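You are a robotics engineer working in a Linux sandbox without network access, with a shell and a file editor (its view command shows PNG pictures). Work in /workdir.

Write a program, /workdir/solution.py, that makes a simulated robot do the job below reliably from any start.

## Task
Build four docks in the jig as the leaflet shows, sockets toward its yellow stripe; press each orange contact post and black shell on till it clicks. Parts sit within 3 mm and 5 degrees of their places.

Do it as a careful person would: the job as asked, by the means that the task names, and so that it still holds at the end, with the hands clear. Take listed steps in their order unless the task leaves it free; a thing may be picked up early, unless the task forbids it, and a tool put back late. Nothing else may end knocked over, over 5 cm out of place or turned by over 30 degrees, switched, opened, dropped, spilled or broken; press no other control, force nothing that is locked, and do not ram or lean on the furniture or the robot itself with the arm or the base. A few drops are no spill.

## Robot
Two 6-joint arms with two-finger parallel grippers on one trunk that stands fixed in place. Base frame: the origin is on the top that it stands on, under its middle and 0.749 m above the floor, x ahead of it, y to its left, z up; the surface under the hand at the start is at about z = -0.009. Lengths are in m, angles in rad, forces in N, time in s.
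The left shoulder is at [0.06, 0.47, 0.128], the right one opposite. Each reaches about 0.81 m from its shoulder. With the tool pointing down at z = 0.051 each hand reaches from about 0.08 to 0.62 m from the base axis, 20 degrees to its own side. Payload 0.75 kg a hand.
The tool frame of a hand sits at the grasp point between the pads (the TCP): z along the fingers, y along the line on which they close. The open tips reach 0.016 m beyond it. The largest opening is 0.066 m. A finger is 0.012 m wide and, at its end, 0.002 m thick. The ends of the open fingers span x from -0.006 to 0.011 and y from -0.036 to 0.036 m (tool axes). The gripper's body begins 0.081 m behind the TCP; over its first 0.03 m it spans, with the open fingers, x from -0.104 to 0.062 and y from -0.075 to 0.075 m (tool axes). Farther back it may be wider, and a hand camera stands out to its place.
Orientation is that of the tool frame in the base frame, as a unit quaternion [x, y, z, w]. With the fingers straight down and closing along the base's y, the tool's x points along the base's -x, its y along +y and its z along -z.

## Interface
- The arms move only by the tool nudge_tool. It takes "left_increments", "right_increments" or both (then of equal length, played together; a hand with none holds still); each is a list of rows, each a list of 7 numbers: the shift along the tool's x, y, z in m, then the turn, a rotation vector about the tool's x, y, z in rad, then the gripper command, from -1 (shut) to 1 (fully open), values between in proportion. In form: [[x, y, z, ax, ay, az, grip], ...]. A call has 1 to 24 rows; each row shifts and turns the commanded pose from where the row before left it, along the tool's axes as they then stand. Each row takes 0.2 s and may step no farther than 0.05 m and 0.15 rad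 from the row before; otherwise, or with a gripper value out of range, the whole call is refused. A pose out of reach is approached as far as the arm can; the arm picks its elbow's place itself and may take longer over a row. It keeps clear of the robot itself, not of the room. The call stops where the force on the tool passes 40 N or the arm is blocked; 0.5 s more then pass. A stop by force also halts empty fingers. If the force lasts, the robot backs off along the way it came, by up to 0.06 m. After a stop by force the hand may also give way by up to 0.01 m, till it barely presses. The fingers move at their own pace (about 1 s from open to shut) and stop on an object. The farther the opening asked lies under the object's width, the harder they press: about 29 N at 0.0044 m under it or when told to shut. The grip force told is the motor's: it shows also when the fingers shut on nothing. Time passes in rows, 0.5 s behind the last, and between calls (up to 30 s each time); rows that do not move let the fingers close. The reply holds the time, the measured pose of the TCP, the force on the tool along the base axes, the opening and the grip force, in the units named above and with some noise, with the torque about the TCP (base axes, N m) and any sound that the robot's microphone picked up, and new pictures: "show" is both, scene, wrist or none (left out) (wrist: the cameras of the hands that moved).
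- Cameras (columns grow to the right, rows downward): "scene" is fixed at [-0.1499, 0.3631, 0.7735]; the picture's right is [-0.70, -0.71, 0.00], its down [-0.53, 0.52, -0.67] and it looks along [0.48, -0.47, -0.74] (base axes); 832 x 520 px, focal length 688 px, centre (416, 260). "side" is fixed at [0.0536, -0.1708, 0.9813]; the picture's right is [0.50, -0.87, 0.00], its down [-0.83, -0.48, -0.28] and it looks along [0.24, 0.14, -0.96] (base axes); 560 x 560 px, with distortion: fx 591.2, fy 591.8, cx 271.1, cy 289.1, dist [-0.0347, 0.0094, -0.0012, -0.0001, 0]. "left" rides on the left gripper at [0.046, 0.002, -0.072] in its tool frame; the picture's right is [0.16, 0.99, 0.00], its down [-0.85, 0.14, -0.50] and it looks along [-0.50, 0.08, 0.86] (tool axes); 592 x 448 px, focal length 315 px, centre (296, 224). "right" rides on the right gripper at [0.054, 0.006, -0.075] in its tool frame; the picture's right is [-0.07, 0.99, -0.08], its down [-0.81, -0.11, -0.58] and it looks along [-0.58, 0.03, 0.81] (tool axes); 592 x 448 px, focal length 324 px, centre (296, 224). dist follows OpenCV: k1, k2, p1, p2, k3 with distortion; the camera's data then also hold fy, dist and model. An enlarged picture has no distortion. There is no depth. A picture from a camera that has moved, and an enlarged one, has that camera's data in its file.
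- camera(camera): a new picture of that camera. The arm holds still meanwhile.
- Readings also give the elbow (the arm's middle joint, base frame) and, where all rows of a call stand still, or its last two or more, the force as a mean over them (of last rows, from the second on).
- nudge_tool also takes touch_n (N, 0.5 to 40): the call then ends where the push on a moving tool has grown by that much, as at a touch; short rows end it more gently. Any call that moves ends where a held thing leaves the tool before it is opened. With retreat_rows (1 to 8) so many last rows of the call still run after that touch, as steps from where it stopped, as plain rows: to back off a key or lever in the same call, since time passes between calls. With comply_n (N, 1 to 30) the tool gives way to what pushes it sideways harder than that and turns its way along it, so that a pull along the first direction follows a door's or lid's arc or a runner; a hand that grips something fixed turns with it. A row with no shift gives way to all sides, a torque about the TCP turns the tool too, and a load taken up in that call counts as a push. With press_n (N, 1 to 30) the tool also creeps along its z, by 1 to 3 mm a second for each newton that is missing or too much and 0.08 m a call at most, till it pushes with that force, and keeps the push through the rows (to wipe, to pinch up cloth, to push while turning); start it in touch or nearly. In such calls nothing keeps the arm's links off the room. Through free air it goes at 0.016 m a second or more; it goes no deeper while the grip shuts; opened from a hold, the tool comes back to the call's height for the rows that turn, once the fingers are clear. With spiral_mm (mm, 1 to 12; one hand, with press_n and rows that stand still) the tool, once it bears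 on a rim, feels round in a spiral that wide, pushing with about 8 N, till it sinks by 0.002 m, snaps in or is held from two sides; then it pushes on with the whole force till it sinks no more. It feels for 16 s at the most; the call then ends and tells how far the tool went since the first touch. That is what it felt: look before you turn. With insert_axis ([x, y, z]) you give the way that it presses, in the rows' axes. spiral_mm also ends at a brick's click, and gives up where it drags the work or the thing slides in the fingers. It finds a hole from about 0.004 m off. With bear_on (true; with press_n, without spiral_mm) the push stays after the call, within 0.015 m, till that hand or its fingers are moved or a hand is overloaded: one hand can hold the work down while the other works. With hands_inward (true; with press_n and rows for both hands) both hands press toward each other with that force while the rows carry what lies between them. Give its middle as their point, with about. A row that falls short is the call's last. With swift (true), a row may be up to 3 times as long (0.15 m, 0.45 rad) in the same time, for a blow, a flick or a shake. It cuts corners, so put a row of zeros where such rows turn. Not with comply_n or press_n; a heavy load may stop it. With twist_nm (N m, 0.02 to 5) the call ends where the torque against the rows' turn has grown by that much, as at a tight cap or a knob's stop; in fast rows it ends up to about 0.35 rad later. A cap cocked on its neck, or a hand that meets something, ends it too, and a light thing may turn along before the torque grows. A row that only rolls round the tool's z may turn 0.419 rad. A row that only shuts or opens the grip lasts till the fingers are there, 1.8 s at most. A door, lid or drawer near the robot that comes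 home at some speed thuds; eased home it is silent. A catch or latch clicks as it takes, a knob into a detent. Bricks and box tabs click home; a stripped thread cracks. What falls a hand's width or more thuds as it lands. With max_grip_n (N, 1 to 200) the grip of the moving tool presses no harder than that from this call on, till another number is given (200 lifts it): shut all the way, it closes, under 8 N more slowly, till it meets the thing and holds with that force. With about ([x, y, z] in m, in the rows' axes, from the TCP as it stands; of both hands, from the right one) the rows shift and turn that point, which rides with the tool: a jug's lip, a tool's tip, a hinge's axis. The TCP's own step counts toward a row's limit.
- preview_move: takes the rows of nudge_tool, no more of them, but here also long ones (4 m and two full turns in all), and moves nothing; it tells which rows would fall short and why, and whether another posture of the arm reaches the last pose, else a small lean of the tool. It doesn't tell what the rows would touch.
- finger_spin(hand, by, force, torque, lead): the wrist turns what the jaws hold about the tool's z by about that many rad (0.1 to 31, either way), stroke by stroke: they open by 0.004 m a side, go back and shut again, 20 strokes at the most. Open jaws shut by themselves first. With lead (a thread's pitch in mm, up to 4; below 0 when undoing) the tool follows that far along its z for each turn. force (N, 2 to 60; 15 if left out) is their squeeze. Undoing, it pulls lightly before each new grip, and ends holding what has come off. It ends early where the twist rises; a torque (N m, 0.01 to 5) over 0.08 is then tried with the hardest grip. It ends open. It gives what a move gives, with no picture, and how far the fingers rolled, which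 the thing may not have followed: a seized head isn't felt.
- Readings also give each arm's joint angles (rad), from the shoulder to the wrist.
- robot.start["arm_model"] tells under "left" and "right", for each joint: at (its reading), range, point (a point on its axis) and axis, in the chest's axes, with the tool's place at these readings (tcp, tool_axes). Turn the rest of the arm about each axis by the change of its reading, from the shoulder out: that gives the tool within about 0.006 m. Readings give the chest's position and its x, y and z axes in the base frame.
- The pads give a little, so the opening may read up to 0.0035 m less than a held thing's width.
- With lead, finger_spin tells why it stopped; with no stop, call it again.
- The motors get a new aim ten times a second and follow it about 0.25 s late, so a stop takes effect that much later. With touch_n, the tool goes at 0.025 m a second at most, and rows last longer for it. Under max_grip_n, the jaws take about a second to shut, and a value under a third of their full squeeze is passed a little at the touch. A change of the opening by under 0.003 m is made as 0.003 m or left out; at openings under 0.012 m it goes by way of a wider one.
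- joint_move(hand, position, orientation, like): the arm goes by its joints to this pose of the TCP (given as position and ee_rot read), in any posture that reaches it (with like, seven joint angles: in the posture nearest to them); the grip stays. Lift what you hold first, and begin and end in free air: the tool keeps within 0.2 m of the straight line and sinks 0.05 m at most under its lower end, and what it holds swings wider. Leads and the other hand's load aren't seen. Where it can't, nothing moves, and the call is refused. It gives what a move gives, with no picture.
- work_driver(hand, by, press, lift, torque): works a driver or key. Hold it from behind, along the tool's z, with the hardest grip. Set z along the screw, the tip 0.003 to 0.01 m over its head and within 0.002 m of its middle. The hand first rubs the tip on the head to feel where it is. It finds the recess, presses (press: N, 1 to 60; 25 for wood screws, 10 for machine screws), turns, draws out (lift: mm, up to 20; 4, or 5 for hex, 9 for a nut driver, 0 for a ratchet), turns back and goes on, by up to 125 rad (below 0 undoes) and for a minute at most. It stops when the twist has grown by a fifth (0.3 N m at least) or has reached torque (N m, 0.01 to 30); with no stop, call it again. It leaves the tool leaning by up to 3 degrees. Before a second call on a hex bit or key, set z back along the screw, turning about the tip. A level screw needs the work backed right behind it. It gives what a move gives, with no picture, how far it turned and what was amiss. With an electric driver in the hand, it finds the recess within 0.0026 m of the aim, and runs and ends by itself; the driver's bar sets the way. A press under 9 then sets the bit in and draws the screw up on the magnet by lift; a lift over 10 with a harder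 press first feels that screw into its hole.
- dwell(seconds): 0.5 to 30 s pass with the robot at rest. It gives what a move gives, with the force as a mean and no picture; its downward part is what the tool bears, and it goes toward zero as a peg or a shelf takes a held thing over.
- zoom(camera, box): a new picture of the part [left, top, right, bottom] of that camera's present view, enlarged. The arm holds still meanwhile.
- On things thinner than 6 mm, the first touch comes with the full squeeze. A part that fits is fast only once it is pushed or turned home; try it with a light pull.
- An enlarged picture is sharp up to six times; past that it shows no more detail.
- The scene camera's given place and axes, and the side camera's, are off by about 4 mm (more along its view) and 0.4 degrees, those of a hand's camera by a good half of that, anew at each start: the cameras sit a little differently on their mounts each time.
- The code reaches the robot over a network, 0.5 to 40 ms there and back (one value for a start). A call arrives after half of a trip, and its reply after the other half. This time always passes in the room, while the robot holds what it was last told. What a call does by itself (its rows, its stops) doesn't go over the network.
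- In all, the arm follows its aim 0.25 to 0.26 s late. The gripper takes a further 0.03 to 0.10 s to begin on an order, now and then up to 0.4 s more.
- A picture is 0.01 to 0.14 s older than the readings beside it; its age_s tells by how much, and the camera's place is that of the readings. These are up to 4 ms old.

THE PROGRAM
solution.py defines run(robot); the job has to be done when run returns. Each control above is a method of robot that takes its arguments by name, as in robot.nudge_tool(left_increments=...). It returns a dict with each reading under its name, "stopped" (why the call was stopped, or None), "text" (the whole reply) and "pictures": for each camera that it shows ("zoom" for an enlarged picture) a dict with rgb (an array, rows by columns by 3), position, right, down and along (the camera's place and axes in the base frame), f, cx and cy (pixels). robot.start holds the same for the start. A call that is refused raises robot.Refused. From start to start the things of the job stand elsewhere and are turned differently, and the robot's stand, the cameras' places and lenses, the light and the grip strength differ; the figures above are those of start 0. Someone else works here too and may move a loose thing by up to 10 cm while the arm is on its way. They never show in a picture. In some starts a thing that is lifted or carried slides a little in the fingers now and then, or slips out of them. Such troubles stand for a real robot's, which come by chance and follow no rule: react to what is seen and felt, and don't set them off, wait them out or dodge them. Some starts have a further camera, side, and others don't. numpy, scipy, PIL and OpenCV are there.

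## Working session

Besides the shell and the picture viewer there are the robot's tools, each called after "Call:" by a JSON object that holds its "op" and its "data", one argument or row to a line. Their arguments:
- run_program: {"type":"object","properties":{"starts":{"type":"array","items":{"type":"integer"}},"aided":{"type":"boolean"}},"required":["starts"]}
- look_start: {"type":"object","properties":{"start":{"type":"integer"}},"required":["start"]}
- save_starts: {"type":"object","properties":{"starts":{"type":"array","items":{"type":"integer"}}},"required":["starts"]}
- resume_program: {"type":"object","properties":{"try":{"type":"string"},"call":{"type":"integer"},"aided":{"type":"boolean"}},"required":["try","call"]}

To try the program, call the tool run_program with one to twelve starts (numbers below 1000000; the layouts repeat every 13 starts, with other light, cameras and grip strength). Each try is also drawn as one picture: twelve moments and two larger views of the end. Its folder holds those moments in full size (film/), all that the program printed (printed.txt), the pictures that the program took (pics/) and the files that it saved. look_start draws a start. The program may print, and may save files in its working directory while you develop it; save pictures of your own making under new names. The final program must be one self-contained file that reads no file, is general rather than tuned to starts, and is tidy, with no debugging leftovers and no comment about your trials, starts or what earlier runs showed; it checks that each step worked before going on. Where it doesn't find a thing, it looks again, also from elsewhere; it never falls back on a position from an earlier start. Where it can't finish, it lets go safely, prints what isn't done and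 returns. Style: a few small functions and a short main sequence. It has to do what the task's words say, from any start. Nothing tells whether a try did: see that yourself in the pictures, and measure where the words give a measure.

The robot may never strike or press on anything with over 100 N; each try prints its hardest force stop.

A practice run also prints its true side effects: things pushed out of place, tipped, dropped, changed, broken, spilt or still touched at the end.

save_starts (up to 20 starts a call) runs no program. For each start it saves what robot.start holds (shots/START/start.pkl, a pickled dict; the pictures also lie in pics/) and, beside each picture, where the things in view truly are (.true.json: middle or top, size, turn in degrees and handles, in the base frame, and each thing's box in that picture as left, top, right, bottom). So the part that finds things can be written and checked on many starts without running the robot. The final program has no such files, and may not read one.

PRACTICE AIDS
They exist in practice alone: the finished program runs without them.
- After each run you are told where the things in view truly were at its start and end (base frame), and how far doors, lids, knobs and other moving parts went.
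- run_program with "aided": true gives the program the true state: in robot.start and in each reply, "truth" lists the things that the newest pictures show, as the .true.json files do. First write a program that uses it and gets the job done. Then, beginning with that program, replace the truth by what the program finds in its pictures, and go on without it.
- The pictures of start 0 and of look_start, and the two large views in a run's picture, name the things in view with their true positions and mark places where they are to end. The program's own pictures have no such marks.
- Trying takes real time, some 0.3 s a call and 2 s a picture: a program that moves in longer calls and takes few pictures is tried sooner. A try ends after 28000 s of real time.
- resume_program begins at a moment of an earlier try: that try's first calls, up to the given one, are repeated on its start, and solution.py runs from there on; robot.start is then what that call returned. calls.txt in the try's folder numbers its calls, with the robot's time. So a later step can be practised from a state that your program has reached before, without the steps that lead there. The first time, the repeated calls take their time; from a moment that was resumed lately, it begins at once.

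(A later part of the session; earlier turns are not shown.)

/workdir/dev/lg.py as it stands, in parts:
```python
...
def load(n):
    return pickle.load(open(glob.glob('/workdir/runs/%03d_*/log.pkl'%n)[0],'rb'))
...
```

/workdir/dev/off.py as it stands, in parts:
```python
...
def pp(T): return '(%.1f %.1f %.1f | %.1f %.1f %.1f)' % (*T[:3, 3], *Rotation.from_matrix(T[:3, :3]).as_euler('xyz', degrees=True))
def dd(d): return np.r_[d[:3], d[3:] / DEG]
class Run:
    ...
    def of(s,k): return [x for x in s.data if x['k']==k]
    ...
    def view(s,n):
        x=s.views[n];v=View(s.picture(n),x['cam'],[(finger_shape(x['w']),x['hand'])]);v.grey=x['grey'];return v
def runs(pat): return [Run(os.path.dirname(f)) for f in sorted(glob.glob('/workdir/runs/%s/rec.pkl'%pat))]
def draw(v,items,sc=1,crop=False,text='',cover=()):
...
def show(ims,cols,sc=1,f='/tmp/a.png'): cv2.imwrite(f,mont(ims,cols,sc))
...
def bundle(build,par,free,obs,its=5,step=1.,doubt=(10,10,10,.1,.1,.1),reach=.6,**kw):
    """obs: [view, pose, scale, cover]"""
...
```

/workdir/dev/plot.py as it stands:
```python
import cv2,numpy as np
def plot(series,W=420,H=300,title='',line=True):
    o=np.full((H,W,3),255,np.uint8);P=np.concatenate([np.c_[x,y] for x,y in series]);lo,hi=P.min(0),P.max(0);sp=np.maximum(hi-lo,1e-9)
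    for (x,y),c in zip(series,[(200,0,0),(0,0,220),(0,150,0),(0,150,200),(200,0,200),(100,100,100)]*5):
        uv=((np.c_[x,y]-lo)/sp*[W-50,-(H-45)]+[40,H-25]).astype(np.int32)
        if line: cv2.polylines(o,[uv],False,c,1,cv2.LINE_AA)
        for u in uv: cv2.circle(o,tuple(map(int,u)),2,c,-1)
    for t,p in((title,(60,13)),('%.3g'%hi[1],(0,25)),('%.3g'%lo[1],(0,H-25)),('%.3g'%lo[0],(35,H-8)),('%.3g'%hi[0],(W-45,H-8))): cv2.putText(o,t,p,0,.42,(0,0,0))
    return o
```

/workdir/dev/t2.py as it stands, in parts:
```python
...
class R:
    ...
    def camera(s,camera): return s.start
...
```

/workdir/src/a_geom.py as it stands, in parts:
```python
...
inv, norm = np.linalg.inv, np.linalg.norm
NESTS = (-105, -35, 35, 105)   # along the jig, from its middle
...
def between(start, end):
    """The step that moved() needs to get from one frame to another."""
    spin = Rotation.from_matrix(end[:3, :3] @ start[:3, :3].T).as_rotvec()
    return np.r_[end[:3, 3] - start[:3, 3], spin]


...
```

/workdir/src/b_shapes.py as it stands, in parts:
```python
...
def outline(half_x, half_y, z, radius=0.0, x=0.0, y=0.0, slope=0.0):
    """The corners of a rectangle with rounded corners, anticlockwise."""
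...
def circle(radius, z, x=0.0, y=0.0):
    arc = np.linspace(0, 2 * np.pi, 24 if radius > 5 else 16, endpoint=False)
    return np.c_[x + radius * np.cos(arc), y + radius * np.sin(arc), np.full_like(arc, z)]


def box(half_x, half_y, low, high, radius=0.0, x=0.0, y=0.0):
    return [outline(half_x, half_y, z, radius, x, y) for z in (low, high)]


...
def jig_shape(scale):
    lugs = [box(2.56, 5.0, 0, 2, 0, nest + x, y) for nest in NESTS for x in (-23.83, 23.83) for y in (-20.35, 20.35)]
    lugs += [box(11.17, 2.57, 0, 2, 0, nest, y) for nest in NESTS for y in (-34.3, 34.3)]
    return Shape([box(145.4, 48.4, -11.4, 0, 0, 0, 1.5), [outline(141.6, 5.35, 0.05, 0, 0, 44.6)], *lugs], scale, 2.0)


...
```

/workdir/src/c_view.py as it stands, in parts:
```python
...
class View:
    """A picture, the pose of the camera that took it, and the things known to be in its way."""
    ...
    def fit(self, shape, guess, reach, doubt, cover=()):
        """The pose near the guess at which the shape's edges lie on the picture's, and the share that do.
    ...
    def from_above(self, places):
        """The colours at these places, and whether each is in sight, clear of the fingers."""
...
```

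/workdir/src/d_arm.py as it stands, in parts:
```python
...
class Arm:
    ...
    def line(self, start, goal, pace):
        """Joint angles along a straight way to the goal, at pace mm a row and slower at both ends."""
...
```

```bash
cd /workdir && cat src/e_calib.py src/f_bench.py dev/build.sh dev/rec.py dev/m1.py dev/off.py
```

```text
# ---------------------------------------------------------------- calibration

JIG_VIEWS = [(260, 0, 0, 0), (220, 0, 18, 0), (240, 30, -10, 18), (180, 0, -15, 0), (240, -30, 8, 0),
             (320, 0, 5, 25), (170, 25, 10, 25), (190, -15, 0, -12)]   # distance, then yaw and two tilts in degrees


def jig_by_stripe(view):
    """A first guess of the jig's pose from its long yellow stripe, if the whole of it shows."""
    places = level_grid((50, -350), (520, 350), 5)
    rgb, seen = view.from_above(places)
    yellow = cv2.morphologyEx(np.uint8(coloured(rgb / 90, "yellow") & (rgb[..., 1] > 1.6 * rgb[..., 2]) & seen),
                              cv2.MORPH_CLOSE, np.ones((3, 3)))
    inside = cv2.erode(np.uint8(seen), np.ones((5, 5))) > 0
    count, labels = cv2.connectedComponents(yellow)
    for label in range(1, count):
        points = places[labels == label]
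        middle, spread = points.mean(0), points - points.mean(0)
        if len(points) > 1200 and inside[labels == label].all() and 220 < np.ptp(points[:, 1]) < 360:
            slope = spread[:, 0] @ spread[:, 1] / (spread[:, 1] @ spread[:, 1])
            return shift(*middle) @ turn(z=-np.pi / 2 - np.arctan(slope)) @ shift(y=-44.6)
    return None


def find_jig(arm):
    """Sweeps the camera over the table till it sees the jig; gives the jig's pose in the camera's frame."""
    jig = jig_shape(1.0)
    for ahead, yaw in itertools.product((230, 160, 300), (0, 15 * DEG, -15 * DEG)):
        arm.go(shift(ahead, arm.side * 110, 270) @ turn(x=-arm.side * 12 * DEG) @ turn(z=yaw))
        view = arm.look()
        guess = jig_by_stripe(view)
        if guess is not None:
            stripe = guess @ shift(y=44.6)
            guesses = [shift(*(stripe - view.camera)[:3, 3] * farther) @ stripe @ turn(x, y) @ shift(y=-44.6)
                       for farther in np.arange(-0.12, 0.13, 0.02) for x in (-0.07, 0, 0.07) for y in (-0.07, 0, 0.07)]
            found, score = max((view.fit(jig, start, 6, (20, 20, 20, 0.2, 0.2, 0.2))
                                for start in view.search(jig, guesses, 15)[:3]), key=lambda fitted: fitted[1])
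            if score > 0.5:
                return inv(view.camera) @ found
    raise Trouble("the jig was not found")


def solve_arms(sightings):
    """Fits the kit's scale, and each arm's place and joint errors, to its sightings of the jig."""
    def misses(values):
        out = [[(values[0] - 1) / 0.04]]
        for (arm, seen), own in zip(sightings.items(), values[1:].reshape(-1, 15)):
            arm.base, arm.offsets, arm.sag = turn(z=own[3]) @ shift(*own[:3] * 100), np.r_[0, own[4:9]], own[9:]
            out += [own[4:9] / 0.05, own[9:] / 0.03]
            for angles, jig in seen:
                out.append(between(np.eye(4), arm.hand_at(angles) @ arm.mount @ pose(jig[:3, :3], jig[:3, 3] * values[0]))
                           / (0.4, 0.4, 0.4, 0.005, 0.002, 0.002))
        return np.concatenate(out)
    first = np.r_[1, np.tile(np.r_[-2.5, 0, 0, np.pi / 2, np.zeros(11)], len(sightings))]
    best = least_squares(misses, least_squares(misses, first, ftol=1e-3).x, loss="soft_l1", ftol=1e-4).x
    misses(best)
    return best[0]


def sight_jig(arm):
    """Looks at the jig, and at the fingers, from many sides; gives the joint angles and the jig's pose each time."""
    jig, given, mounts = find_jig(arm), arm.mount, []
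    seen = [(arm.angles, jig)]
    for distance, yaw, pitch, roll in JIG_VIEWS:
        scale = solve_arms({arm: seen})
        arm.face(np.array([-arm.side * 40, 0, 0]), distance, arm.side * yaw * DEG, (pitch * DEG, -arm.side * roll * DEG))
        view = arm.look()
        jig, score = view.find(jig_shape(scale), [turn(z=by * DEG) for by in (0, -1, 1, -2, 2)], 20, (10, 10, 10, 0.1, 0.1, 0.1), tries=1)
        jig, score = view.fit(jig_shape(scale), jig, 4, (10, 10, 10, 0.1, 0.1, 0.1))
        if score > 0.5:
            jig = inv(view.camera) @ jig
            seen.append((arm.angles, pose(jig[:3, :3], jig[:3, 3] / scale)))
        fingers, _ = view.cover.pop()
        hand, _ = view.fit(fingers, view.camera @ inv(given), 5, (3, 3, 3, 0.003, 0.003, 0.003))
        mounts.append(between(given, inv(hand) @ view.camera))
        arm.mount = moved(given, np.median(mounts, 0))
    arm.go(arm.base @ arm.rest())
    return seen


def calibrate(arms):
    """Ties both arms to the jig's frame; gives the scale of the kit."""
    for arm in arms:
        arm.jump(arm.rest())
    scale = solve_arms({arm: sight_jig(arm) for arm in arms})
    for arm in arms:
        arm.read(arm.reply)
    return scale


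# ---------------------------------------------------------------- the parts and where they are

@dataclass(eq=False)
class Kind:
    name: str
    shape: Shape
    colour: str    # it is spotted by a patch of this colour,
    patch: tuple   # which has this place on it
    breadth: int   # and about this breadth
    lies: list     # the ways in which it may lie


@dataclass(eq=False)
class Part:
    kind: Kind
    pose: np.ndarray

    @property
    def middle(self):
        return apply(self.pose, self.kind.shape.middle)

    @property
    def corners(self):
        return apply(self.pose, self.kind.shape.corners)


def yawed(tilt, step, span=360):
    return [turn(z=yaw * DEG) @ turn(*np.multiply(tilt, DEG)) for yaw in range(0, span, step)]


def kinds_of_parts(scale):
    """The five kinds of parts, in the leaflet's order."""
    return [Kind("plate", plate_shape(scale), "yellow", (2.9, 25.7, 2.5), 5, yawed((), 6)),
            Kind("board", board_shape(scale), "green", (0, 4, 7), 25, yawed((), 6)),
            Kind("ring", ring_shape(scale), "yellow", (0, 0, 5), 15, [turn(), *yawed([22], 30), *yawed([90], 15, 180)]),
            Kind("post", post_shape(scale), "orange", (0, 0, 16), 9,
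                 yawed((), 10, 180) + yawed([90], 10) + yawed([0, 90], 10)),
            Kind("shell", shell_shape(scale), "black", (0, 0, 18), 45, yawed((), 6))]


class Bench:
    """What is known of the work place, in the jig's frame."""

    def __init__(self, robot):
        self.arms = [Arm(robot, "left"), Arm(robot, "right")]
        self.scale = calibrate(self.arms)
        self.jig, self.kinds = jig_shape(self.scale), kinds_of_parts(self.scale)
        self.loose, self.docks = [], [[] for _ in NESTS]

    @property
    def parts(self):
        return sum(self.docks, self.loose)

    def floor(self, place):
        """The height of the jig, the tray or the table at a place."""
        x, y = place[:2] / self.scale
        return self.scale * (0 if abs(x) < 145 and abs(y) < 49 else -11.4 if abs(x) < 350 and -60 < y < 190 else -17)

    def around(self, place, reach, *but):
        return [(part.kind.shape, part.pose) for part in self.parts if part not in but and norm(part.middle - place) < reach]


def next_patch(bench, arm, view, kind, tried):
    """The likeliest place in a picture for one more part of this kind, or None."""
    low = np.array([-480, -170])
    places = level_grid(low, (480, 205), kind.patch[2] - 11.4)
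    rgb, seen = view.from_above(places)
    mask = np.uint8(coloured(rgb / arm.grey, kind.colour) & seen)
    eye = view.camera[:3, 3]
    for corners in (outline(145, 6, 0, y=44.6) * bench.scale, *(part.corners for part in bench.parts)):
        shadow = eye + (corners - eye) * (places[0, 0, 2] - eye[2]) / (corners[:, 2:] - eye[2])
        hull = cv2.convexHull(np.int32(shadow[:, :2] - low + 0.5))
        cv2.polylines(cv2.fillConvexPoly(mask, hull, 0), [hull], True, 0, 4)
    _, labels, stats, _ = cv2.connectedComponentsWithStats(mask)
    mask[stats[labels, cv2.CC_STAT_AREA] > 1500 + 8 * kind.breadth ** 2] = 0
    share = cv2.GaussianBlur(cv2.blur(np.float32(mask), (kind.breadth,) * 2), (0, 0), kind.breadth / 5)
    for place in tried:
        cv2.circle(share, np.int32(place[:2] - low).tolist(), max(12, kind.breadth // 2), 0, -1)
    return places[np.unravel_index(share.argmax(), share.shape)] if share.max() > 0.5 else None


def identify(bench, arm, kind, place):
    """The part of this kind whose coloured patch shows at a place, or None."""
    shape, view = kind.shape, arm.look([place], kind.shape.radius + norm(kind.patch - kind.shape.middle) + 8)
    guesses = []
    for lie in kind.lies:
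        patch = apply(lie, kind.patch)
        height = bench.floor(place) + patch[2] - apply(lie, shape.corners)[:, 2].min()
        guesses.append(shift(*view.on_level(view.pixels(place), height) - patch) @ lie)
    found, score = view.find(shape, guesses, 0.4 * shape.radius, (10, 10, 4, 0.15, 0.15, 0.2), bench.around(place, 90), 6)
    return Part(kind, found) if score > 0.55 else None


def scan(bench, arm, target, distance, yaw=0.0):
    """Adds the parts that show around a place to those known."""
    arm.face(np.array([*target, -11.4]), distance, yaw)
    view = arm.look()
    rgb, seen = view.from_above(level_grid((-320, 60), (320, 180), -11.4))
    if seen.mean() > 0.2:
        arm.grey = np.median(rgb[seen], 0)
    for kind in bench.kinds[::-1]:
        tried = []
        while len(tried) < 8 and (place := next_patch(bench, arm, view, kind, tried)) is not None:
            tried.append(place)
            if part := identify(bench, arm, kind, place):
                bench.loose.append(part)


def survey(bench):
    for arm in bench.arms:
        for ahead in (130, 30, -80):
            scan(bench, arm, (-arm.side * 200, ahead), 330)
        arm.go(arm.base @ arm.rest())
#!/bin/bash
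# usage: build.sh [dev files...]
cd /workdir; cat src/*.py > solution.py
for f in "$@"; do cat dev/$f.py >> solution.py; done
python -c "import ast;ast.parse(open('/workdir/solution.py').read())"; wc -l solution.py


# ================================================================ DEV
import pickle, time, traceback
np.set_printoptions(precision=2, suppress=True, linewidth=220)
class Recorder:
    def __init__(s, robot):
        s.robot = robot; s.start = robot.start; s.Refused = robot.Refused; s.log = []; s.real = 0
    def __getattr__(s, name):
        def call(**kw):
            t = time.time()
            try: r = getattr(s.robot, name)(**kw)
            except s.Refused as e:
                note('REFUSED', name, e); s.log.append((name, kw, dict(refused=str(e)))); raise
            s.real += time.time() - t
            k = dict(r); k['pictures'] = {c: {a: b for a, b in p.items() if a != 'rgb'} for c, p in r.get('pictures', {}).items()}
            s.log.append((name, kw, k)); return r
        return call
REC = None; NOTES = None; DATA = []
def note(*a):
    print('[%d]' % len(REC.log), *[('%.2f' % x) if isinstance(x, (float, np.floating)) else x for x in a], file=NOTES, flush=True)
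def pp(T):
    return '(%.1f %.1f %.1f | %.1f %.1f %.1f)' % (*T[:3, 3], *Rotation.from_matrix(T[:3, :3]).as_euler('xyz', degrees=True))
def dd(d): return np.r_[d[:3], d[3:] / DEG]
_follow = Arm.follow
def follow(s, path, *a, **k):
    q0, lag, fr = s.angles, s.lag.copy(), s.friction.copy()
    _follow(s, path, *a, **k)
    DATA.append(dict(k='follow', n=len(REC.log), h=s.name, q0=q0, goal=path[-1], prev=([q0] + list(path))[-2], q=s.angles, aim=s.aim, lag=lag, fr=fr, rows=len(path), lev=s.chain.levers(s.angles)))
Arm.follow = follow
_main = globals().get('run')
def run(robot):
    global REC, NOTES
    REC = Recorder(robot); NOTES = NOTES or open('notes.txt', 'w'); t = time.time()
    try: (globals().get('main') or _main)(REC)
    except Exception: print(traceback.format_exc()[-1500:])
    finally:
        if type(robot).__name__ != 'Replay': pickle.dump(dict(start=robot.start, log=REC.log, data=DATA), open('rec.pkl', 'wb'))
        print('calls', len(REC.log), 'real %.0f in robot %.0f cpu %.0f' % (time.time() - t, REC.real, time.process_time()))
_view_of = Arm.view_of
def view_of(s, p):
    v = _view_of(s, p); v.n = len(REC.log); v.arm = s.name; v.width = s.width
    if p is not s.lens: DATA.append(dict(k='view', n=v.n, h=s.name, cam=v.camera, hand=s.hand, w=s.width, grey=s.grey))
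    return v
Arm.view_of = view_of
_identify = identify
def identify(bench, arm, kind, place):
    r = _identify(bench, arm, kind, place)
    DATA.append(dict(k='identify', n=len(REC.log), kind=kind.name, place=place, scale=bench.scale, grey=arm.grey, res=LAST[0], ok=r is not None, parts=[(p.kind.name, p.pose) for p in bench.parts]))
    note('identify', kind.name, place, pp(LAST[0][0]), LAST[0][1], 'ok' if r else 'NO'); return r
LAST = [None]; _find = View.find
def find(s, *a, **k):
    LAST[0] = _find(s, *a, **k); return LAST[0]
View.find = find
def main(robot):
    _s=solve_arms
    def sa(S):
        r=_s(S)
        if len(S)==2:
            DATA.append(dict(k='sight',S={a.name:(a.mount,v) for a,v in S.items()},base={a.name:a.base for a in S},scale=r))
            for a,v in S.items():
                E=np.array([dd(between(np.eye(4),a.hand_at(q)@a.mount@pose(j[:3,:3],j[:3,3]*r))) for q,j in v]);note(a.name,len(v),'rms',E.std(0),'off',a.offsets*1e3,'sag',a.sag*1e3,pp(inv(a.base)))
        return r
    globals()['solve_arms']=sa
    b=Bench(robot);survey(b);print('%.3f'%b.scale,[sum(p.kind is k for p in b.loose) for k in b.kinds])
import pickle,glob,sys,time,os,functools
sys.path.insert(0,'/workdir/dev')
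from mont import mont
from plot import plot
for f in sorted(glob.glob('/workdir/src/*.py')): exec(compile(open(f).read(),f,'exec'))
np.set_printoptions(precision=2,suppress=True,linewidth=220)
def pp(T): return '(%.1f %.1f %.1f | %.1f %.1f %.1f)' % (*T[:3, 3], *Rotation.from_matrix(T[:3, :3]).as_euler('xyz', degrees=True))
def dd(d): return np.r_[d[:3], d[3:] / DEG]
class Run:
    def __init__(s,d):
        s.dir=d;s.name=d.split('/')[-1].replace('_start','/');D=pickle.load(open(d+'/rec.pkl','rb'));s.start,s.log,s.data=D['start'],D['log'],D['data']
        s.views={x['n']:x for x in s.data if x['k']=='view'}
        s.scale=([x['scale'] for x in s.data if 'scale' in x]+[1])[0]
        s.files=dict(zip([i+1 for i,l in enumerate(s.log) if l[2].get('pictures')],sorted((f for f in glob.glob(d+'/pics/*.png') if '/000_' not in f),key=lambda f:int(f.split('/')[-1].split('_')[0]))))
    def of(s,k): return [x for x in s.data if x['k']==k]
    def picture(s,n):
        (c,p),=s.log[n-1][2]['pictures'].items();f=s.files[n]
        return dict(p,rgb=cv2.imread(f)[...,::-1].copy())
    def view(s,n):
        x=s.views[n];v=View(s.picture(n),x['cam'],[(finger_shape(x['w']),x['hand'])]);v.grey=x['grey'];return v
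def runs(pat): return [Run(os.path.dirname(f)) for f in sorted(glob.glob('/workdir/runs/%s/rec.pkl'%pat))]
def draw(v,items,sc=1,crop=False,text='',cover=()):
    o=cv2.resize((255*(v.rgb[...,::-1]/255.)**.7).astype('uint8'),None,fx=sc,fy=sc,interpolation=cv2.INTER_CUBIC if sc>1 else cv2.INTER_AREA);U=[]
    for (S,T),c in zip(items,[(255,0,255),(0,255,255),(255,255,0),(0,0,255),(0,255,0)]*9):
        uv=(v.edges(S,T,cover)[1]+.5)*sc-.5;U.append(uv)
        for a,b in uv: cv2.circle(o,(int(a*16),int(b*16)),8,c,-1,cv2.LINE_AA,4)
    if crop:
        uv=np.concatenate(U);a=np.maximum(uv.min(0)-15,0).astype(int);b=(uv.max(0)+15).astype(int);o=o[a[1]:b[1],a[0]:b[0]].copy()
    for i,t in enumerate(text.split('\n')): cv2.putText(o,t,(2,12+13*i),0,.42,(0,0,0),3);cv2.putText(o,t,(2,12+13*i),0,.42,(255,255,255))
    return o
def show(ims,cols,sc=1,f='/tmp/a.png'): cv2.imwrite(f,mont(ims,cols,sc))
def resid(v,S,T,cover=(),R=None):
    eye=v.camera[:3,3];pts,px,nr,w=v.edges(S,T,cover);k=v.per_mm(apply(T,S.middle));R=R or max(3,.4*k)
    off,cnt=v.steps(px,nr,R);L=cnt*np.exp(-.5*(off/(R/3))**2);W=L.sum(1);m=(L*off).sum(1)/(W+1e-9);w=w*W/(W+.25)
    loc=apply(inv(v.camera),pts);pull=np.c_[nr,-(nr*loc[:,:2]).sum(1)/loc[:,2]]*v.focal/loc[:,2:]@v.camera[:3,:3].T
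    return pts,np.c_[pull,np.cross(pts-T[:3,3],pull)],m,w*(3/R)**2
def bundle(build,par,free,obs,its=5,step=1.,doubt=(10,10,10,.1,.1,.1),reach=.6,**kw):
    """obs: [view, pose, scale, cover]"""
    from scipy.spatial import cKDTree
    par=dict(par);p0=dict(par);T0=[o[1] for o in obs]
    for it in range(its):
        ed=lambda p:np.concatenate([edges_of(np.array(x)) for x in build(**p)])[:,:2]
        E=ed(par);cnt=np.maximum(1,(norm(E[:,1]-E[:,0],axis=1)/step).round().astype(int));al=np.concatenate([(np.arange(c)+.5)/c for c in cnt])[:,None]
        def pts(E): E=np.repeat(E,cnt,0);return E[:,0]+al*(E[:,1]-E[:,0])
        P=pts(E);dP=np.array([(pts(ed({**par,k:par[k]+1e-3}))-P)/1e-3 for k in free]);tree=cKDTree(P)
        A=np.eye(len(free))*2.;B=np.array([p0[k]-par[k] for k in free])*.5;sc=[];rs=[]
        for o,t0 in zip(obs,T0):
            v,T,s,cov=o;S=Shape(build(**par),s,step,**kw);T,x=v.fit(S,T,reach,doubt,cov);o[1]=T;sc.append(x)
            X,J,m,w=resid(v,S,T,cov);i=tree.query(apply(inv(T),X)/s)[1];rs.append(np.sqrt((w*m*m).sum()/w.sum()))
            Pr=np.diag(np.array(doubt,float)**-2)*4
            Jp=np.einsum('nk,pnk->np',J[:,:3]@T[:3,:3],dP[:,i])*s;Hi=inv(J.T@(J*w[:,None])+Pr);C=Jp.T@(J*w[:,None])
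            A+=Jp.T@(Jp*w[:,None])-C@Hi@C.T;B+=Jp.T@(w*m)-C@Hi@(J.T@(w*m)+Pr@between(T,t0))
        for k,x in zip(free,np.linalg.solve(A,B)): par[k]+=x
    print(', '.join('%s=%.2f(%.2f)'%(k,par[k],e) for k,e in zip(free,np.sqrt(np.diag(inv(A))))),'score',np.mean(sc).round(3),'rms',np.mean(rs).round(3))
    return par
```

View /workdir/start0/pics/000_scene.png

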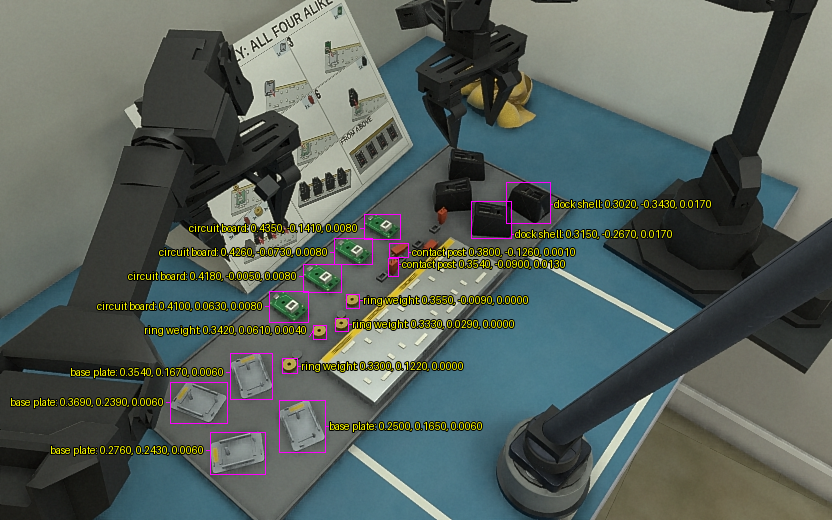

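```bash
cd /workdir && cat dev/j2.py dev/mont.py; cat runs/011_start15/notes.txt; ls runs/011_start15/pics | head -80; cat runs/011_start15/printed.txt
```

```text
from off import *
obs=[];meta=[]
for r in runs('011_*'):
    S=r.of('sight')[0];J=jig_shape(r.scale);last=[d for d in r.data[:[d['k'] for d in r.data].index('sight')] if d['k']=='view']
    class R: start=r.start
    for h in('left','right'):
        a=Arm(R,h);ms=[]
        for x in [x for x in last if x['h']==h][-8:]:
            v=r.view(x['n']);a.read(r.log[x['n']-2][2])
            T,s=v.find(J,[turn(z=by*DEG) for by in(0,-1,1,-2,2)],20,(10,10,10,.1,.1,.1),tries=1);T,s=v.fit(J,T,4,(10,10,10,.1,.1,.1))
            cov=v.cover;v.cover=[];H,s=v.fit(cov[0][0],v.camera@inv(a.mount),5,(3,3,3,.003,.003,.003));ms.append([*between(a.mount,inv(H)@v.camera)[:3],s]);v.cover=cov
            v.rgb=None;v.tones=v.tones[:300].copy();v.size[1]=300;obs.append([v,T,r.scale,()]);meta.append((r.name,h,a.angles,S['S'][h][0]))
        print(r.name,h,np.median(ms,0),np.std(ms,0))
pickle.dump(([[o[0].__dict__,*o[1:]] for o in obs],meta),open('/tmp/jig.pkl','wb'))
import sys,cv2,numpy as np
def mont(ims,cols,scale=1.0):
    ims=[cv2.imread(i) if isinstance(i,str) else i for i in ims]
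    if scale!=1: ims=[cv2.resize(i,None,fx=scale,fy=scale,interpolation=cv2.INTER_AREA if scale<1 else cv2.INTER_CUBIC) for i in ims]
    h=max(i.shape[0] for i in ims);w=max(i.shape[1] for i in ims)
    rows=(len(ims)+cols-1)//cols
    o=np.zeros((rows*h,cols*w,3),np.uint8)
    for k,i in enumerate(ims):
        o[k//cols*h:k//cols*h+i.shape[0],k%cols*w:k%cols*w+i.shape[1]]=i
    return o
if __name__=='__main__':
    cv2.imwrite(sys.argv[1],mont(sys.argv[4:],int(sys.argv[2]),float(sys.argv[3])))
[82] left 9 rms [0.96 1.31 0.42 0.19 0.17 0.21] off [  0.     3.01   4.32 -31.58  57.4  -46.89] sag [-0.    9.45 20.63 23.46 17.14  4.68] (278.2 -73.7 17.7 | 0.0 0.0 -82.6)
[82] right 9 rms [0.35 0.34 0.39 0.34 0.12 0.04] off [  0.     1.08   3.38   2.59  21.95 -51.8 ] sag [ -0.     6.56   8.06  -4.66 -24.51  -2.24] (277.6 -74.0 15.6 | 0.0 0.0 -83.8)
[87] identify ring [-124.    83.    -6.4] (-120.3 82.9 -18.8 | 15.4 0.3 -92.9) 0.99 ok
[88] identify ring [-61.   86.   -6.4] (-62.9 85.5 -9.2 | 0.3 -0.5 -1.1) 0.94 ok
[89] identify ring [-160.    77.    -6.4] (-159.1 77.4 -13.1 | 3.2 -6.3 -0.3) 1.00 ok
[90] identify ring [-18.   86.   -6.4] (-19.6 85.5 -9.1 | 0.4 -0.6 24.8) 0.94 ok
[91] identify board [ 33.  162.   -4.4] (36.2 151.7 -7.6 | 0.3 -0.1 0.1) 0.95 ok
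[92] identify board [-34.  162.   -4.4] (-31.9 151.7 -7.8 | 0.3 -0.1 0.2) 0.95 ok
[93] identify board [-102.   162.    -4.4] (-99.9 151.8 -8.1 | 0.5 -0.2 0.1) 0.93 ok
[94] identify plate [-304.   154.    -8.9] (-282.6 145.0 -17.1 | 0.3 -0.4 67.9) 0.93 ok
[95] identify plate [-220.   133.    -8.9] (-209.7 110.3 -16.0 | 0.1 -0.1 25.1) 0.96 ok
[98] identify post [ 9.  66.   4.6] (35.6 70.3 -13.2 | 89.6 1.3 -90.2) 0.94 ok
[99] identify post [73.  75.   4.6] (74.4 75.3 -15.1 | -0.7 1.4 176.9) 0.89 ok
[100] identify plate [-177.    25.    -8.9] (-201.5 28.4 -16.5 | 0.4 0.8 -90.5) 0.98 ok
[101] identify plate [-310.    -5.    -8.9] (-297.2 16.6 -16.0 | -0.1 -0.2 147.5) 0.93 ok
[104] identify shell [-457.   -93.     6.6] (-471.9 -94.6 -17.0 | -0.3 -1.9 173.8) 0.69 ok
[111] identify shell [287.  155.    6.6] (289.0 153.8 -16.5 | 2.3 -0.9 -52.5) 0.83 ok
[112] identify shell [196.  121.    6.6] (196.6 123.9 -15.2 | 0.4 -0.3 -109.9) 0.77 ok
[113] identify post [171.   64.    4.6] (154.5 67.6 -12.7 | 96.5 -1.5 74.3) 0.92 ok
[114] identify post [128.   90.    4.6] (128.7 89.4 -11.1 | 0.1 -1.0 164.8) 0.90 ok
[115] identify ring [475.  146.   -6.4] (479.5 143.5 -12.9 | 29.7 -1.0 -126.0) 0.32 NO
[116] identify ring [464.  151.   -6.4] (470.4 159.7 -8.2 | 94.7 0.9 16.3) 0.28 NO
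[117] identify ring [474.  158.   -6.4] (479.3 164.1 -17.5 | 7.0 3.4 6.5) 0.32 NO
[118] identify ring [479.  204.   -6.4] (475.4 195.7 -7.6 | 93.9 0.3 166.7) 0.45 NO
[119] identify ring [478.  192.   -6.4] (480.3 190.4 -16.6 | 25.6 7.4 -120.7) 0.48 NO
[120] identify ring [465.  139.   -6.4] (459.3 131.5 -4.4 | 87.9 2.2 139.6) 0.38 NO
[121] identify ring [452.  152.   -6.4] (450.5 157.6 -14.1 | 22.4 4.2 61.0) 0.37 NO
[122] identify ring [463.  163.   -6.4] (460.4 164.9 -9.2 | 90.6 0.2 110.0) 0.41 NO
[123] identify board [102.  161.   -4.4] (100.2 151.9 -9.3 | 0.4 0.3 0.0) 0.97 ok
[126] identify shell [280.  -14.    6.6] (285.2 -14.2 -18.9 | 0.3 -0.9 26.3) 0.87 ok
[127] identify shell [214.   30.    6.6] (214.7 28.5 -17.7 | 1.5 -0.6 -17.4) 0.87 ok
[128] identify ring [479.  127.   -6.4] (478.8 134.4 -11.8 | 30.0 2.1 8.0) 0.36 NO
[129] identify plate [479.  128.   -8.9] (479.5 150.9 -21.1 | 0.2 1.3 -107.3) 0.37 NO
[130] identify plate [467.  129.   -8.9] (467.6 158.1 -19.4 | 0.5 0.2 179.6) 0.39 NO
[131] identify plate [455.  131.   -8.9] (470.1 155.7 -10.8 | 1.8 -0.0 137.1) 0.38 NO
[132] identify plate [-128.    91.    -8.9] (-139.4 67.5 -10.8 | 1.9 1.8 -18.9) 0.42 NO
[135] identify shell [ 346.  -170.     6.6] (362.6 -177.5 -15.3 | -1.3 1.5 83.6) 0.69 ok
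000_left.json
000_left.png
000_right.json
000_right.png
000_scene.json
000_scene.png
000_side.json
000_side.png
008_left.json
008_left.png
010_left.json
010_left.png
014_left.json
014_left.png
018_left.json
018_left.png
022_left.json
022_left.png
026_left.json
026_left.png
030_left.json
030_left.png
036_left.json
036_left.png
040_left.json
040_left.png
046_left.json
046_left.png
058_right.json
058_right.png
060_right.json
060_right.png
062_right.json
062_right.png
065_right.json
065_right.png
067_right.json
067_right.png
069_right.json
069_right.png
073_right.json
073_right.png
075_right.json
075_right.png
079_right.json
079_right.png
083_right.json
083_right.png
086_right.json
086_right.png
090_right.json
090_right.png
094_right.json
094_right.png
097_right.json
097_right.png
102_right.json
102_right.png
111_left.json
111_left.png
112_zoom.json
112_zoom.png
113_zoom.json
113_zoom.png
114_zoom.json
114_zoom.png
115_zoom.json
115_zoom.png
116_zoom.json
116_zoom.png
117_zoom.json
117_zoom.png
118_zoom.json
118_zoom.png
119_zoom.json
119_zoom.png
120_zoom.json
120_zoom.png
123_left.json
123_left.png
0.995 [4, 4, 4, 4, 6]
calls 137 real 477 in robot 444 cpu 35
```

```bash
cd /workdir/dev && ls -la /tmp/jig.pkl; cat > j3.py <<'E'
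from off import *
ims=[]
for r in runs('011_start1[58]')+runs('011_start2[04]'):
    S=r.of('sight')[0];J=jig_shape(r.scale);last=[d for d in r.data[:[d['k'] for d in r.data].index('sight')] if d['k']=='view']
    x=[x for x in last if x['h']=='left'][-5]
    v=r.view(x['n']);T,s=v.fit(J,np.eye(4),4,(10,10,10,.1,.1,.1))
    ims.append(draw(v,[(J,T)],2,text=pp(T)+' %.2f'%s)[:520,:900])
show(ims,2)
E
python j3.py
```

```text
-rw-r--r-- 1 agent agent 351023614 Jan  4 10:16 /tmp/jig.pkl
```

View /tmp/a.png

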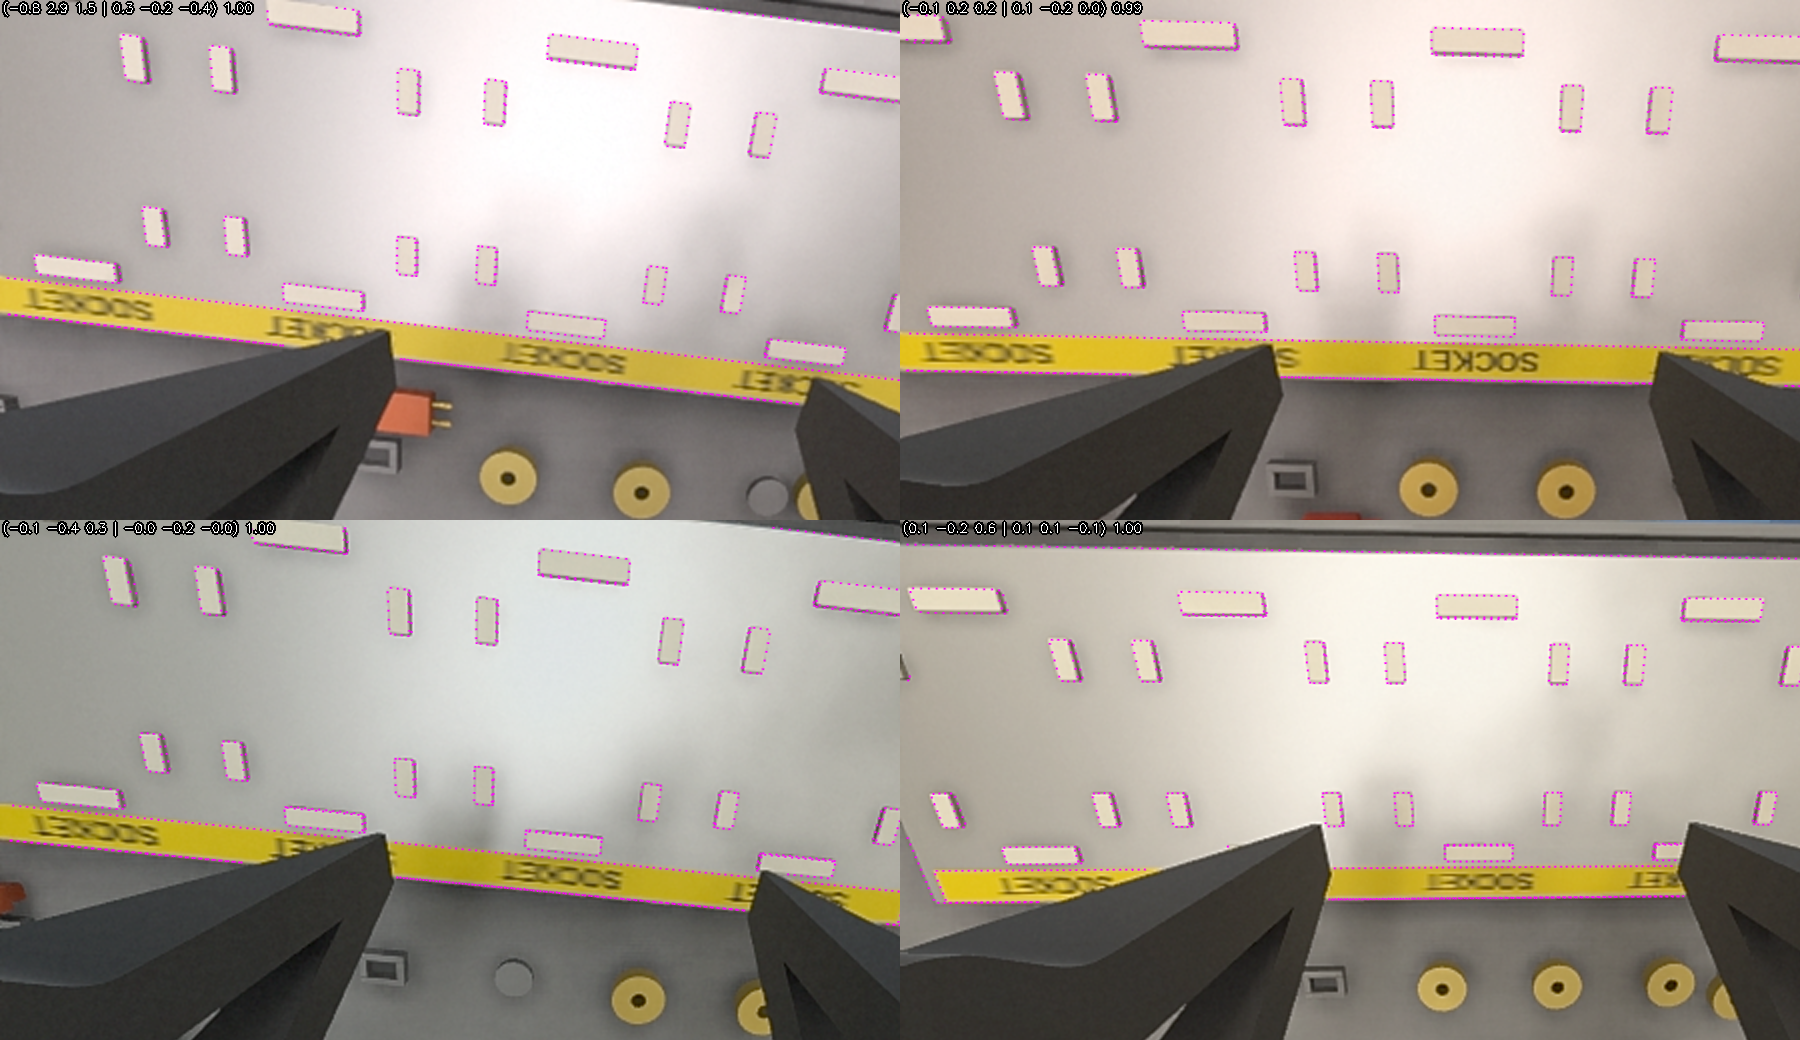

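```bash
cd /workdir/dev && cat > j4.py <<'E'
from off import *
O,meta=pickle.load(open('/tmp/jig.pkl','rb'));obs=[]
for d,*o in O:
    v=View.__new__(View);v.__dict__=d;obs.append([v,*o])
def build(lx=2.56,ly=5.,lh=2.,px=23.83,py=20.35,ex=11.17,ey=2.57,qy=34.3,hx=145.4,y0=-46.9,y1=49.9,sx=141.6,s0=39.25,s1=49.95,sz=.05,tz=0.):
    lugs=[box(lx,ly,0,lh,0,n+x,y) for n in NESTS for x in(-px,px) for y in(-py,py)]+[box(ex,ey,0,lh,0,n,y) for n in NESTS for y in(-qy,qy)]
    return [[outline(hx,(y1-y0)/2,tz,0,0,(y0+y1)/2)],[outline(sx,(s1-s0)/2,sz,0,0,(s0+s1)/2)],*lugs]
import inspect
par={k:v.default for k,v in inspect.signature(build).parameters.items()}
for fix in (('sz','tz'),()):
    p=bundle(build,par,[k for k in par if k not in fix],obs[::2],its=4,step=2.,reach=1.2)
    E=np.array([dd(between(np.eye(4),o[1])) for o in obs[::2]]);print(E.mean(0),E.std(0),E.reshape(-1,4,6).mean(0))
E
time python j4.py
```

```text
lx=2.53(0.01), ly=4.93(0.01), lh=1.79(0.02), px=23.85(0.01), py=20.38(0.01), ex=11.10(0.01), ey=2.56(0.01), qy=34.36(0.01), hx=145.37(0.02), y0=-47.03(0.01), y1=49.89(0.02), sx=141.22(0.04), s0=39.36(0.02), s1=49.87(0.02) score 0.966 rms 0.31
[ 0.26  0.33 -0.38 -0.01  0.02  0.01] [2.81 2.02 4.06 1.22 0.25 0.16] [[ 0.64  0.98 -3.47 -0.97  0.08  0.02]
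 [ 0.26  0.22  1.14  1.15 -0.06 -0.02]
 [-0.04 -0.08  0.35  0.11  0.04  0.02]
 [ 0.17  0.18  0.47 -0.33  0.02  0.02]]
lx=2.56(0.01), ly=4.98(0.01), lh=0.67(0.02), px=23.85(0.01), py=20.37(0.01), ex=11.15(0.01), ey=2.61(0.01), qy=34.34(0.01), hx=145.99(0.03), y0=-46.94(0.01), y1=50.53(0.03), sx=141.83(0.05), s0=39.90(0.02), s1=50.46(0.03), sz=-2.05(0.05), tz=-2.20(0.05) score 0.968 rms 0.293
[ 0.26  0.28  0.38 -0.2   0.02  0.01] [2.81 2.02 4.07 1.13 0.24 0.16] [[ 0.65  0.96 -2.73 -1.19  0.05  0.01]
 [ 0.25  0.01  1.89  0.58 -0.07 -0.02]
 [-0.03 -0.03  1.09 -0.04  0.03  0.03]
 [ 0.18  0.19  1.29 -0.17  0.05  0.03]]
real	0m34.752s
user	0m34.424s
sys	0m0.471s
```

```bash
cd /workdir && for d in runs/00[2-7]*; do echo $d $(ls $d/pics/*.png | wc -l) $(ls $d/pics/*zoom.png 2>/dev/null| wc -l); done; python dev/mont.py /tmp/a.png 10 0.25 $(ls runs/007*/pics/*zoom.png | head -60)
```

```text
runs/002_start0 5 1
runs/003_start0 24 20
runs/004_start0 12 3
runs/005_start0 92 30
runs/006_start0 176 0
runs/006_start5 176 0
runs/006_start8 176 0
runs/007_start0 14 4
```

View /tmp/a.png

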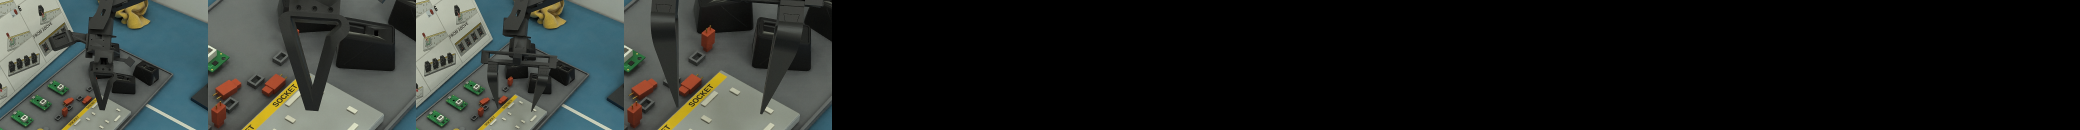

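```bash
cd /workdir/dev && rm /tmp/jig.pkl; cat > j5.py <<'E'
from off import *
ims=[]
for r in runs('011_start18')+runs('011_start2[04]'):
    ks=[d['k'] for d in r.data];V=[d for d in r.data[ks.index('sight'):] if d['k']=='view' and r.log[d['n']-1][0]=='camera']
    x,y=np.meshgrid(np.arange(-400,400,.5),np.arange(230,-100,-.5));P=np.dstack([x,y,x*0-11.4])*r.scale
    out=np.zeros(x.shape+(3,));best=np.full(x.shape,1e9)
    for d in V:
        v=r.view(d['n']);rgb,seen=v.from_above(P);c=norm(P[...,:2]-v.camera[:2,3],axis=2);m=seen&(c<best);out[m]=rgb[m];best[m]=c[m]
    o=(255*(out[...,::-1]/255)**.6).astype('uint8').copy()
    for g in range(-400,400,50): cv2.putText(o,str(g),((g+400)*2,12),0,.4,(0,0,255));cv2.line(o,((g+400)*2,0),((g+400)*2,25),(0,0,255))
    for g in range(-100,230,50): cv2.putText(o,str(g),(0,(230-g)*2),0,.4,(0,0,255));cv2.line(o,(0,(230-g)*2),(25,(230-g)*2),(0,0,255))
    for gx in range(-400,400,50):
        for gy in range(-100,230,50): cv2.circle(o,((gx+400)*2,(230-gy)*2),1,(0,0,255),-1)
    ims.append(o);print(r.name,r.scale,pp(inv(r.of('sight')[0]['base']['left'])))
show(ims,1)
E
python j5.py
```

```text
011/18 1.0542252220374753 (274.5 -18.9 16.2 | 0.0 0.0 -81.8)
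011/20 1.0338397387011307 (263.6 39.8 11.8 | 0.0 0.0 -83.9)
011/24 1.0135611421712991 (236.4 0.2 16.0 | 0.0 0.0 -93.9)
```

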